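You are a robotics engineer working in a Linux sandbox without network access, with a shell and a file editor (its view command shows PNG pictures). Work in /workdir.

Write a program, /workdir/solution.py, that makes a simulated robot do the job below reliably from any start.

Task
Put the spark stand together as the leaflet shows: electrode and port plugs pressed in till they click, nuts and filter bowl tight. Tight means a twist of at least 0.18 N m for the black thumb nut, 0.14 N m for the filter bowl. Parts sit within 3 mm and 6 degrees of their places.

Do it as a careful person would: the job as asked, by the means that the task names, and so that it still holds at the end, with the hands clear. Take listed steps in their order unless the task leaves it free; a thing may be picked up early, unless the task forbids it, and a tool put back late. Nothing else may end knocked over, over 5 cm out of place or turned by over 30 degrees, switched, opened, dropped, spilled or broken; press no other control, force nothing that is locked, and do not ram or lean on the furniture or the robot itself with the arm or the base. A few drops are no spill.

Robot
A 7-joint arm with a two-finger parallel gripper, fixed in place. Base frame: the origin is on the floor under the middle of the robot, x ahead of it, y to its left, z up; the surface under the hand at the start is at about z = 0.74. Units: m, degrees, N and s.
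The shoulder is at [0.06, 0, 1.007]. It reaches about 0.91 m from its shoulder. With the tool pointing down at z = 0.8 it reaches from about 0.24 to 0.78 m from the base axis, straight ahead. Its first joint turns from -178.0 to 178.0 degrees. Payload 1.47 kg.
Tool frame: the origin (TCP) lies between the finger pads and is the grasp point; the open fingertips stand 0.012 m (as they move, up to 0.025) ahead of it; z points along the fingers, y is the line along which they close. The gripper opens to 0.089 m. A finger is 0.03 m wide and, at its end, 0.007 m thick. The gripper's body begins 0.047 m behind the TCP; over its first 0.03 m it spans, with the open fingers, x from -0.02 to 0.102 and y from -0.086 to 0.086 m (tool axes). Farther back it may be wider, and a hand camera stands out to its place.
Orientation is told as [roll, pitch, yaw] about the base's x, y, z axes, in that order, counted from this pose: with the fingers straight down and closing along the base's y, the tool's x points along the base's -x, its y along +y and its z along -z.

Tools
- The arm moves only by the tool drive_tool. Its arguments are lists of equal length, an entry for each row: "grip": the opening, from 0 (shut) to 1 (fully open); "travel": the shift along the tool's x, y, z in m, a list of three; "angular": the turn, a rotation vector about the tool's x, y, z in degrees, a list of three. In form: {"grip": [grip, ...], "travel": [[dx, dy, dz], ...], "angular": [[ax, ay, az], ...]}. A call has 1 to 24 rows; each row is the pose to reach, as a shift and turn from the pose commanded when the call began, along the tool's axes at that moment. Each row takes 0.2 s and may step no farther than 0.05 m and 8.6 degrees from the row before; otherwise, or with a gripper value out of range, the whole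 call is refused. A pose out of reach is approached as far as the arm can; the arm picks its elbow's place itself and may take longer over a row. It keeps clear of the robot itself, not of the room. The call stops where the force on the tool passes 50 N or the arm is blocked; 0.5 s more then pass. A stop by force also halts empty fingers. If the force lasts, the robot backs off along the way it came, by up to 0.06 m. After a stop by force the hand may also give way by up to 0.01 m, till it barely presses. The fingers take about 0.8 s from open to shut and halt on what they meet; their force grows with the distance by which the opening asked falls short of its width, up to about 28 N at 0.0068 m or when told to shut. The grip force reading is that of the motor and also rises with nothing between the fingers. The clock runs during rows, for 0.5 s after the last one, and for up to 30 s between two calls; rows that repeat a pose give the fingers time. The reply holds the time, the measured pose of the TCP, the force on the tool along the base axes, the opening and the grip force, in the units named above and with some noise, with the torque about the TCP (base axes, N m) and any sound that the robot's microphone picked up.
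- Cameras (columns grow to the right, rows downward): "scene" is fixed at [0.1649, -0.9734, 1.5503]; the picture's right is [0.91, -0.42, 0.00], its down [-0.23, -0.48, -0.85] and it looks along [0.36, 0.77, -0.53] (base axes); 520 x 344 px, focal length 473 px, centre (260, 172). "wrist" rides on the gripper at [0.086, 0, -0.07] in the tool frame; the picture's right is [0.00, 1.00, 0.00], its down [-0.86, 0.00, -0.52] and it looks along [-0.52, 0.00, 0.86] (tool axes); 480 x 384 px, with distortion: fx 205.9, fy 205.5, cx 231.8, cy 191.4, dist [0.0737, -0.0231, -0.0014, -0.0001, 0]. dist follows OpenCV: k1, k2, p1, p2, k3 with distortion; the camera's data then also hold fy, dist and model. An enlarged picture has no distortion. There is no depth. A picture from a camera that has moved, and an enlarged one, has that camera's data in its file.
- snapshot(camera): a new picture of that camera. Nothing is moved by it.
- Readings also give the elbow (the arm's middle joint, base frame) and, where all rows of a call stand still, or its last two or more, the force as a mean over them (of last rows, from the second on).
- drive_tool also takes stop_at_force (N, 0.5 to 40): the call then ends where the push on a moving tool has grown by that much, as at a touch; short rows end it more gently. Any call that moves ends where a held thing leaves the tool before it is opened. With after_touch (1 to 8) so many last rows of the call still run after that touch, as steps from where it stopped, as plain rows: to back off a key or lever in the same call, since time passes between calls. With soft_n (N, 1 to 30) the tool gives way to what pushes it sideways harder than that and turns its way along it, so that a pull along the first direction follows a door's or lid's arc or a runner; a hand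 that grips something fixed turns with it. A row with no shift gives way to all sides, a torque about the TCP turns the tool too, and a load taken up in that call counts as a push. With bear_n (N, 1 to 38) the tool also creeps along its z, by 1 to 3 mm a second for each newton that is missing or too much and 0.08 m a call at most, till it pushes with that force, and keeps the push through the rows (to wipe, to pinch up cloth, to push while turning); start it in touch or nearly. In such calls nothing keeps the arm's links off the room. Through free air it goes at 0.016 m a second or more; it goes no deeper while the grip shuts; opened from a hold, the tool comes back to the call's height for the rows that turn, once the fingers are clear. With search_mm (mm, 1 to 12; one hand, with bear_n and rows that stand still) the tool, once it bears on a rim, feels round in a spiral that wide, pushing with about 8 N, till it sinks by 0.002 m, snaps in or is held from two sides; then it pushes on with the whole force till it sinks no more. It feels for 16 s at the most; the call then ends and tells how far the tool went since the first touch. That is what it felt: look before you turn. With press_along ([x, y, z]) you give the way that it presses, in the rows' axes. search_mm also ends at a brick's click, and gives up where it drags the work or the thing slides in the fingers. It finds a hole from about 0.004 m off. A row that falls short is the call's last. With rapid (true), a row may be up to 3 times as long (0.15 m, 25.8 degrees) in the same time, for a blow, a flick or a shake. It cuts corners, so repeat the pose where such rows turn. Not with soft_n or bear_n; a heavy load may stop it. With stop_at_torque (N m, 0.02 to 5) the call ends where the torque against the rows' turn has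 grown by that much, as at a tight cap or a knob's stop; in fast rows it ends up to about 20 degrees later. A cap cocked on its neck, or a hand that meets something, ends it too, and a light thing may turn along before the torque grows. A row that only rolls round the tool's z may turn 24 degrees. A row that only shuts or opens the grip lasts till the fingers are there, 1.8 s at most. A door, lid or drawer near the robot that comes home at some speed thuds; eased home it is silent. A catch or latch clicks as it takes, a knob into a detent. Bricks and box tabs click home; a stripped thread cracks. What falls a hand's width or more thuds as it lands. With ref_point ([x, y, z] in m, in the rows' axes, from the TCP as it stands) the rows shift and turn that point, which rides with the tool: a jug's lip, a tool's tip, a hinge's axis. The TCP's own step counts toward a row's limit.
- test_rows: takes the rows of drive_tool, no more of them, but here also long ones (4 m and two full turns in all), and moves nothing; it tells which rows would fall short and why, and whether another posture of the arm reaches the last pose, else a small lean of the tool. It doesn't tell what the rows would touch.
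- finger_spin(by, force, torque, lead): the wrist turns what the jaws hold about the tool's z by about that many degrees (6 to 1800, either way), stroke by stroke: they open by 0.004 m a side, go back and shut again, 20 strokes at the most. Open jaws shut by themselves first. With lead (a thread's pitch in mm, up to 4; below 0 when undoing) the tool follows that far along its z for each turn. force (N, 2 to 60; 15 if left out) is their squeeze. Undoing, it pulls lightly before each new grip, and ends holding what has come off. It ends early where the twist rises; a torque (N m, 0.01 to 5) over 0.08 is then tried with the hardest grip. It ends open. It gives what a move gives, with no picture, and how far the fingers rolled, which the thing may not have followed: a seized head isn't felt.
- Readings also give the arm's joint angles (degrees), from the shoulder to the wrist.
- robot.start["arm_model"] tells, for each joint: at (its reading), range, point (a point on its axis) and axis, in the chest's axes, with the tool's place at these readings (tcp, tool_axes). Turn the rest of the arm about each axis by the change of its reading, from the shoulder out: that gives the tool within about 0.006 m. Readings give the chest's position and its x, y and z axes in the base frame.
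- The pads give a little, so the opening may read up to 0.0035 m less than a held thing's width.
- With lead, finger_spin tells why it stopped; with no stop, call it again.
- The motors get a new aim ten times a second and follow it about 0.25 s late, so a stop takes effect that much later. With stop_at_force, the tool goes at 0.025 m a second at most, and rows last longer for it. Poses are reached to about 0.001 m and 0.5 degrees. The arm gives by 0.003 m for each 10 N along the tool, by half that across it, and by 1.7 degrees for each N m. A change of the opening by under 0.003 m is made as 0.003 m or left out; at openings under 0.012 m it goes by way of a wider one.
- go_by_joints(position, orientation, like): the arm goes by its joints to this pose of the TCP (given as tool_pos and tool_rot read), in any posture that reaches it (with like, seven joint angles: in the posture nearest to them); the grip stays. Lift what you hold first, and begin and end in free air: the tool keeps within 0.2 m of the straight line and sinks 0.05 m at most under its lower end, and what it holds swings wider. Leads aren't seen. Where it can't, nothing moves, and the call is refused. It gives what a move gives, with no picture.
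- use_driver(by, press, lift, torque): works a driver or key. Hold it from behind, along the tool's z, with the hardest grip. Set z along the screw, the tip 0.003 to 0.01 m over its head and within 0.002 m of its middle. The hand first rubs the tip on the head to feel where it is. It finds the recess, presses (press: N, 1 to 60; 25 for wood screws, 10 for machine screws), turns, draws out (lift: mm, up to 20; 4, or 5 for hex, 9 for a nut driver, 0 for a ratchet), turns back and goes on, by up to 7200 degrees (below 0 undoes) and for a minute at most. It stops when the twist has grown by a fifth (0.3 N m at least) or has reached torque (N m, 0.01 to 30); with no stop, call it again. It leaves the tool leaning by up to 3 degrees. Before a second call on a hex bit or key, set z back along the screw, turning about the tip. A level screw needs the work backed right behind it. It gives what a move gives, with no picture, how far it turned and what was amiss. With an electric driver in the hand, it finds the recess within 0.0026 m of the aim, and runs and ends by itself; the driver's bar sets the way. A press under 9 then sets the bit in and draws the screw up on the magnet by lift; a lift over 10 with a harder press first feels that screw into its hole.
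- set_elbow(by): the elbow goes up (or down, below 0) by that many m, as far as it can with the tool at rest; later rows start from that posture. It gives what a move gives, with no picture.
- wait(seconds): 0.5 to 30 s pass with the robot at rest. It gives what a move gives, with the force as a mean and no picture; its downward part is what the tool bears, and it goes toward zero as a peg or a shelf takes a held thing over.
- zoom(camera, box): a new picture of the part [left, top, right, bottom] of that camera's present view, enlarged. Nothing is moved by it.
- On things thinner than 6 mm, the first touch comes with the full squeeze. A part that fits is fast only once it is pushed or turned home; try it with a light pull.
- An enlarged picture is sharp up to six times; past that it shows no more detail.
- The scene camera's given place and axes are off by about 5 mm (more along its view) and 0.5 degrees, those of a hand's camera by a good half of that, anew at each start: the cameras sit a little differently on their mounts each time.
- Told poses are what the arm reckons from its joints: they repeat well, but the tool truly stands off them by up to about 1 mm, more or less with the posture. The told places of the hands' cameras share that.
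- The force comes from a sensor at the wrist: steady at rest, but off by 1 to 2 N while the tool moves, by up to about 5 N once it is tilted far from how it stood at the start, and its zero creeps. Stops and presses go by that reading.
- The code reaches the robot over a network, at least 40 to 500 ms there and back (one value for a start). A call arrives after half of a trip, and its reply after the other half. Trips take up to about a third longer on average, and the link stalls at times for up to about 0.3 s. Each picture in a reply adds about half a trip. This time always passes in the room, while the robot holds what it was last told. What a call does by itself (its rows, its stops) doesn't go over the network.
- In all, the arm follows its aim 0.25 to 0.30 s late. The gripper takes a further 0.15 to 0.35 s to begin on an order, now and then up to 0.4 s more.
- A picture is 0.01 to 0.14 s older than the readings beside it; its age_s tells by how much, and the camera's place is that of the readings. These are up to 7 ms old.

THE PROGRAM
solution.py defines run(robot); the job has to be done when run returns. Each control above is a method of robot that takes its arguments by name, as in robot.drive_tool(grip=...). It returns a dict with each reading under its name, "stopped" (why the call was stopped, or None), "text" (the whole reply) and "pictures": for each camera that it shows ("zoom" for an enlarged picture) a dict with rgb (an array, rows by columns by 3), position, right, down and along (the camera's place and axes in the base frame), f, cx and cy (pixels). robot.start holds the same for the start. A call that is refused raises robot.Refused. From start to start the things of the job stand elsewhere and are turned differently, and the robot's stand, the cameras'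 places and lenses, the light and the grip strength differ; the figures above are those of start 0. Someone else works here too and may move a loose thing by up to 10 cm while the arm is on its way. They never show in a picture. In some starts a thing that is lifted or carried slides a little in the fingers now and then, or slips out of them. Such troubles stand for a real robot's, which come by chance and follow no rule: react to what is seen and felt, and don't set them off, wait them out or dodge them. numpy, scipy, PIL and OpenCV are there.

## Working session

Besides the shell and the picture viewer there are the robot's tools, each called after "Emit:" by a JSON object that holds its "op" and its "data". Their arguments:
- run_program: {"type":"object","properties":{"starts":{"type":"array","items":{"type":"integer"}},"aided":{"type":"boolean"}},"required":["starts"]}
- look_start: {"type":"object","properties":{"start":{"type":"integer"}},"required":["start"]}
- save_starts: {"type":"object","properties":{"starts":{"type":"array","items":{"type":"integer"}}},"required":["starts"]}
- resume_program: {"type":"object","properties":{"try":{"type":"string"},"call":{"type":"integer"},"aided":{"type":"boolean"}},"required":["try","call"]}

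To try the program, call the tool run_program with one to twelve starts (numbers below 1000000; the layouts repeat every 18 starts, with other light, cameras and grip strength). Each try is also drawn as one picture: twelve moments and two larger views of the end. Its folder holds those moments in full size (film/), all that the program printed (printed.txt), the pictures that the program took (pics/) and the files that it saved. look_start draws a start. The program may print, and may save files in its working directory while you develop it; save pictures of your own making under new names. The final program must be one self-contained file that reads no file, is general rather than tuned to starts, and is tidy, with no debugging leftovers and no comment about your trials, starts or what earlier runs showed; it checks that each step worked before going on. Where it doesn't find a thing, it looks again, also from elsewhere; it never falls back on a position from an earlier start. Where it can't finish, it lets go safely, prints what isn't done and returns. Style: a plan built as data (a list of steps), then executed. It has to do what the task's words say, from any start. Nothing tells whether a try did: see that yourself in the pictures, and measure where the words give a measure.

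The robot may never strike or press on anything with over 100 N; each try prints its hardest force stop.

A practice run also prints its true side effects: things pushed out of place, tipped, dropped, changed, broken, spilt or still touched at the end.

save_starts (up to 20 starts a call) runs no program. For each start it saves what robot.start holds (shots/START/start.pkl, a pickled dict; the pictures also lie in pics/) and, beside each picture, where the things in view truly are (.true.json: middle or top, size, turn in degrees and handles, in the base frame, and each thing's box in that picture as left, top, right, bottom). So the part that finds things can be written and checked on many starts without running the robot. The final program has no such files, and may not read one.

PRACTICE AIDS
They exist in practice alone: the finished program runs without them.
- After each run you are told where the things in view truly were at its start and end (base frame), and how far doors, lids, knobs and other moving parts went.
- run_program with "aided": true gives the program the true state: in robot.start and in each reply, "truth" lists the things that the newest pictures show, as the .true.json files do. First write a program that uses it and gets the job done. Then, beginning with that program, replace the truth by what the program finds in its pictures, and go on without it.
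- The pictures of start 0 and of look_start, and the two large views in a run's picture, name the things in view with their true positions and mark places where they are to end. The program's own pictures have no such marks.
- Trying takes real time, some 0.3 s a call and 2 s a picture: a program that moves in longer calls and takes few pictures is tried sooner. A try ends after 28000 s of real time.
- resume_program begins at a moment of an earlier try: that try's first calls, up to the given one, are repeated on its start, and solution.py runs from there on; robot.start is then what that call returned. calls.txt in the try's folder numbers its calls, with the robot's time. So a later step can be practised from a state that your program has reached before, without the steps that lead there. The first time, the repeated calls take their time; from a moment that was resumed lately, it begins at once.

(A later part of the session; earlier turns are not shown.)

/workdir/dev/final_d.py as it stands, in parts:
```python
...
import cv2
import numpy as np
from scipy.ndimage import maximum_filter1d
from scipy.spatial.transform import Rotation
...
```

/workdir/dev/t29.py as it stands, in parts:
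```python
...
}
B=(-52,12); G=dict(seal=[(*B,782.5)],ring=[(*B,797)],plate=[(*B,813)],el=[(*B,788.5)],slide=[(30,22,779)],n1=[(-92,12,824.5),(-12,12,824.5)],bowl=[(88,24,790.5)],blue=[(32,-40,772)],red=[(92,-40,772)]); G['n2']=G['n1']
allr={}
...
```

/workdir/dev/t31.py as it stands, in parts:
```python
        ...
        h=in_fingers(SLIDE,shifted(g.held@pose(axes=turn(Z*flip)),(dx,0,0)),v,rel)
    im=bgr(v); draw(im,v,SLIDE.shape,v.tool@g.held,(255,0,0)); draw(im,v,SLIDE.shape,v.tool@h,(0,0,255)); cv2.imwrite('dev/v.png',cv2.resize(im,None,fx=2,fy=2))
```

```bash
cd /workdir && cmp solution.py dev/final_d.py && cmp solution.py runs/054_start116/solution.py && echo "solution.py = tested build" && python3 - <<'E'
src=open('dev/t29.py').read()
D='''D={
99:((653,73,-95),dict(seal=(668,124,782),ring=(668,124,797),plate=(667,124,813,85),slide=(671,42,779,85),el=(667,124,788),n1=(671,164,824),n2=(664,84,824),bowl=(668,-16,791),blue=(609,45,772),red=(604,-15,772))),
100:((527,-44,-1),dict(seal=(475,-34,782),ring=(475,-33,797),plate=(476,-34,813,179),slide=(558,-25,779,-1),n1=(515,-34,824),n2=(435,-33,824),bowl=(615,-24,791),blue=(558,-87,772),red=(618,-88,772))),
101:((536,36,-175),dict(seal=(589,32,782),plate=(588,32,813,-175),slide=(508,13,779,5),n1=(629,35,824),n2=(549,27,824),bowl=(450,6,791),blue=(500,75,772),red=(440,69,772))),
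102:((556,-129,-160),dict(seal=(608,-121,782),ring=(609,-120,797),plate=(608,-120,813,-160),slide=(535,-158,779,20),n1=(646,-107,824),n2=(571,-134,824),bowl=(481,-180,791),blue=(512,-101,772),red=(456,-121,772))),
103:((632,-24,177),dict(seal=(684,-37,782),ring=(684,-38,797),plate=(683,-37,813,176),slide=(601,-43,779,-3),el=(683,-37,788),n1=(643,-35,824),n2=(723,-39,824),bowl=(543,-41,791),blue=(602,20,772),red=(542,23,772))),
104:((517,79,165),dict(seal=(565,56,782),ring=(565,55,797),plate=(566,56,813,165),slide=(483,67,779,-15),n1=(603,46,824),n2=(526,66,824),bowl=(426,81,791),blue=(497,128,772),red=(439,144,772))),
105:((592,68,-66),dict(plate=(580,119,813,-67),slide=(623,49,779,-66),el=(580,119,788),n1=(564,156,824),n2=(596,83,824),bowl=(648,-4,791),blue=(567,22,772),red=(591,-33,772))),
106:((535,11,-11),dict(seal=(487,31,782),ring=(487,31,797),plate=(486,29,813,169),slide=(568,26,779,-11),el=(486,30,788),n1=(446,38,824),n2=(525,23,824),bowl=(626,17,791),blue=(559,-36,772),red=(618,-47,772))),
107:((391,-496,-51),dict(seal=(366,-450,782),ring=(365,-449,797),plate=(365,-451,813,129),slide=(425,-507,779,-51),el=(366,-450,788),n1=(391,-481,824),n2=(340,-419,824),bowl=(463,-551,791),blue=(378,-548,772),red=(416,-594,772))),
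111:((649,77,-88),dict(plate=(656,129,813,92),slide=(670,48,779,92),n1=(656,169,824),n2=(659,89,824),bowl=(674,-10,791),blue=(608,44,772),red=(610,-16,772))),
113:((517,-26,-172),dict(seal=(571,-29,782),ring=(570,-30,797),plate=(571,-29,813,-173),slide=(491,-51,779,8),n1=(610,-23,824),n2=(531,-35,824),bowl=(433,-61,791),blue=(480,11,772),red=(420,2,772))),
116:((558,-33,-170),dict(seal=(612,-34,782),ring=(612,-34,797),plate=(611,-34,813,-171),slide=(532,-58,779,10),n1=(650,-28,824),n2=(572,-41,824),bowl=(475,-69,791),blue=(520,3,772),red=(460,-7,772))),
}
'''
exec('import numpy as np\n'+D+src[src.index('B=(-52,12)'):])
from PIL import Image, ImageDraw
import glob
S=Image.new('RGB',(4*380,3*290))
for i,s in enumerate((99,100,101,102,103,104,105,106,107,111,113,116)):
    im=Image.open(sorted(glob.glob(f'runs/054_start{s}/film/*.png'))[-1]).convert('RGB'); im.thumbnail((380,290)); ImageDraw.Draw(im).text((3,14),str(s),fill=(255,0,0)); S.paste(im,((i%4)*380,(i//4)*290))
S.save('dev/v.png')
E
grep -n -E "open\(|pickle|note\(|keep\(|truth|dev_total" solution.py
```

```text
solution.py = tested build
99 {'seal': 1.6, 'ring': 1.5, 'plate': 2.5, 'slide': 1.5, 'el': 2.5, 'n1': 2.1, 'n2': 2.1, 'bowl': 1.5, 'blue': 1.4, 'red': 1.1} [0, 0]
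100 {'seal': 3.0, 'ring': 1.9, 'plate': 3.0, 'slide': 2.5, 'n1': 2.3, 'n2': 2.7, 'bowl': 2.5, 'blue': 2.5, 'red': 2.4} [0, 0]
101 {'seal': 3.5, 'plate': 3.5, 'slide': 1.5, 'n1': 3.0, 'n2': 2.0, 'bowl': 1.7, 'blue': 2.0, 'red': 1.5} [0, 0]
102 {'seal': 1.8, 'ring': 2.5, 'plate': 2.7, 'slide': 2.0, 'n1': 2.0, 'n2': 2.3, 'bowl': 1.8, 'blue': 1.4, 'red': 1.9} [0, 0]
103 {'seal': 1.9, 'ring': 1.0, 'plate': 1.7, 'slide': 1.4, 'el': 1.8, 'n1': 1.7, 'n2': 1.9, 'bowl': 2.4, 'blue': 2.4, 'red': 2.3} [-1, 0]
104 {'seal': 2.3, 'ring': 1.4, 'plate': 2.8, 'slide': 1.6, 'n1': 2.5, 'n2': 1.8, 'bowl': 2.5, 'blue': 2.2, 'red': 2.6} [0, 0]
105 {'plate': 2.3, 'slide': 1.4, 'el': 2.3, 'n1': 1.9, 'n2': 2.3, 'bowl': 2.3, 'blue': 1.6, 'red': 2.0} [-1, 0]
106 {'seal': 1.9, 'ring': 1.9, 'plate': 3.7, 'slide': 1.1, 'el': 2.8, 'n1': 2.6, 'n2': 2.2, 'bowl': 0.9, 'blue': 1.6, 'red': 1.2} [0, 0]
107 {'seal': 2.6, 'ring': 2.8, 'plate': 3.9, 'slide': 2.5, 'el': 2.6, 'n1': 2.6, 'n2': 3.2, 'bowl': 2.7, 'blue': 2.8, 'red': 2.2} [0, 0]
111 {'plate': 3.2, 'slide': 2.0, 'n1': 1.9, 'n2': 1.7, 'bowl': 2.1, 'blue': 2.2, 'red': 2.3} [0, 0]
113 {'seal': 1.9, 'ring': 0.7, 'plate': 1.8, 'slide': 1.2, 'n1': 2.2, 'n2': 1.4, 'bowl': 1.1, 'blue': 1.9, 'red': 1.2} [-1, 0]
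116 {'seal': 2.0, 'ring': 1.9, 'plate': 1.8, 'slide': 1.9, 'n1': 1.2, 'n2': 1.8, 'bowl': 3.0, 'blue': 2.2, 'red': 2.6} [-1, 0]
seal [-0.2 -2.1 -0.5] [0.6 0.6 0. ]
ring [-0.4 -1.6  0. ] [0.6 0.6 0. ]
plate [ 0.1 -2.7  0. ] [0.6 0.8 0. ]
slide [-0.2 -1.7  0. ] [0.4 0.5 0. ]
el [ 0.3 -2.3 -0.5] [0.2 0.3 0. ]
n1 [ 0.  -2.  -0.5] [0.4 0.5 0. ]
n2 [-0.1 -2.  -0.5] [0.3 0.5 0. ]
bowl [ 0.  -2.   0.5] [0.3 0.6 0. ]
blue [-0.1 -2.   0. ] [0.4 0.4 0. ]
red [ 0.  -1.9  0. ] [0.4 0.6 0. ]
offset of socketed parts [-0.03 -1.98 -0.  ]
{'seal': 1.6, 'ring': 1.4, 'plate': 2.0, 'slide': 1.3, 'el': 0.9, 'n1': 1.3, 'n2': 1.3, 'bowl': 1.3, 'blue': 0.9, 'red': 1.1}
```

View /workdir/dev/v.png

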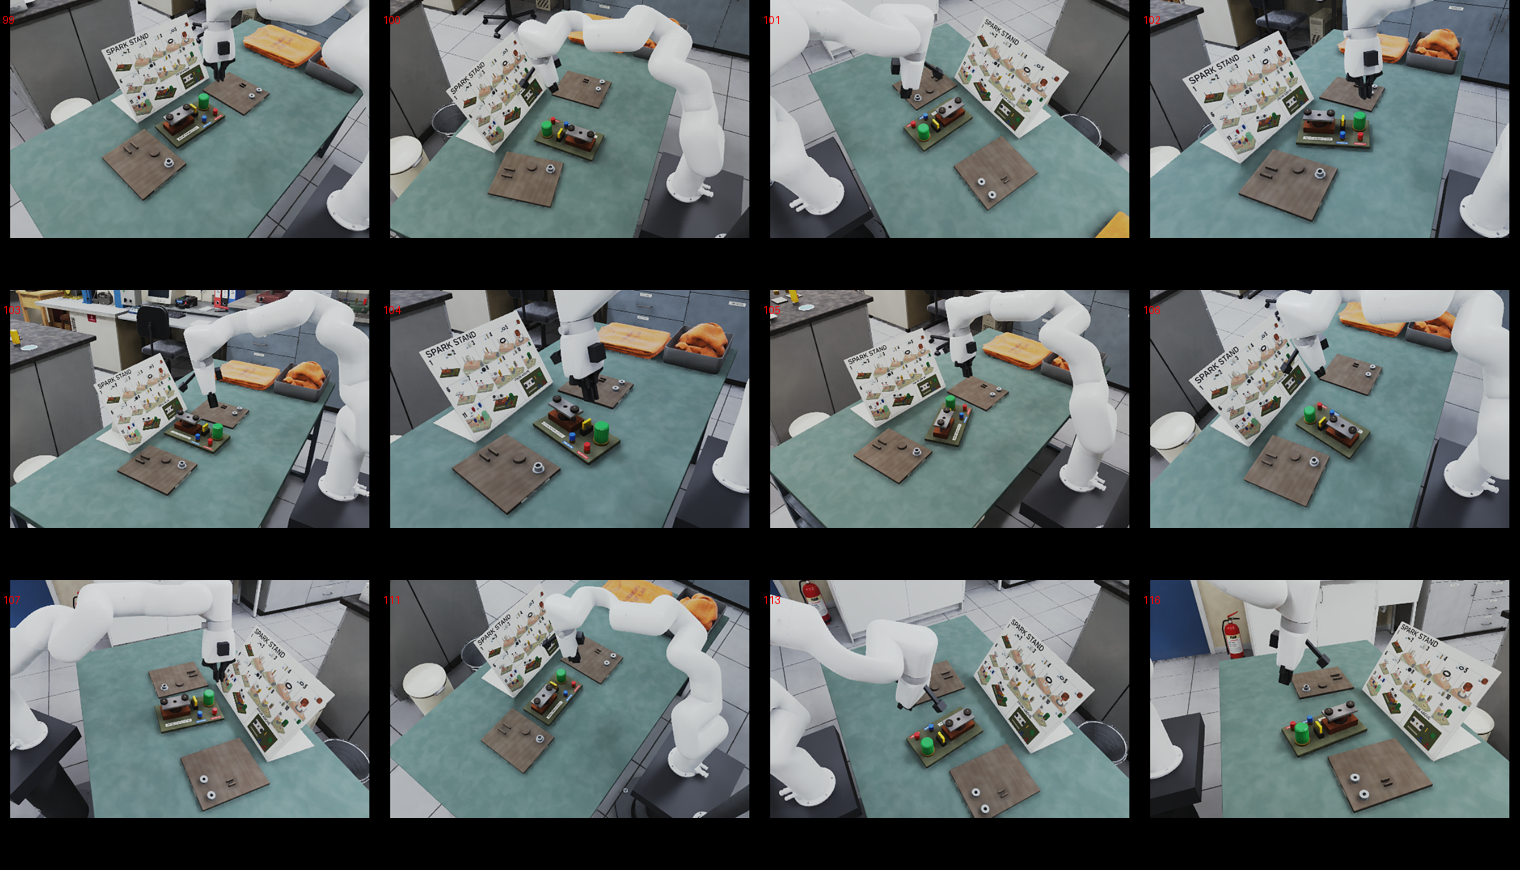

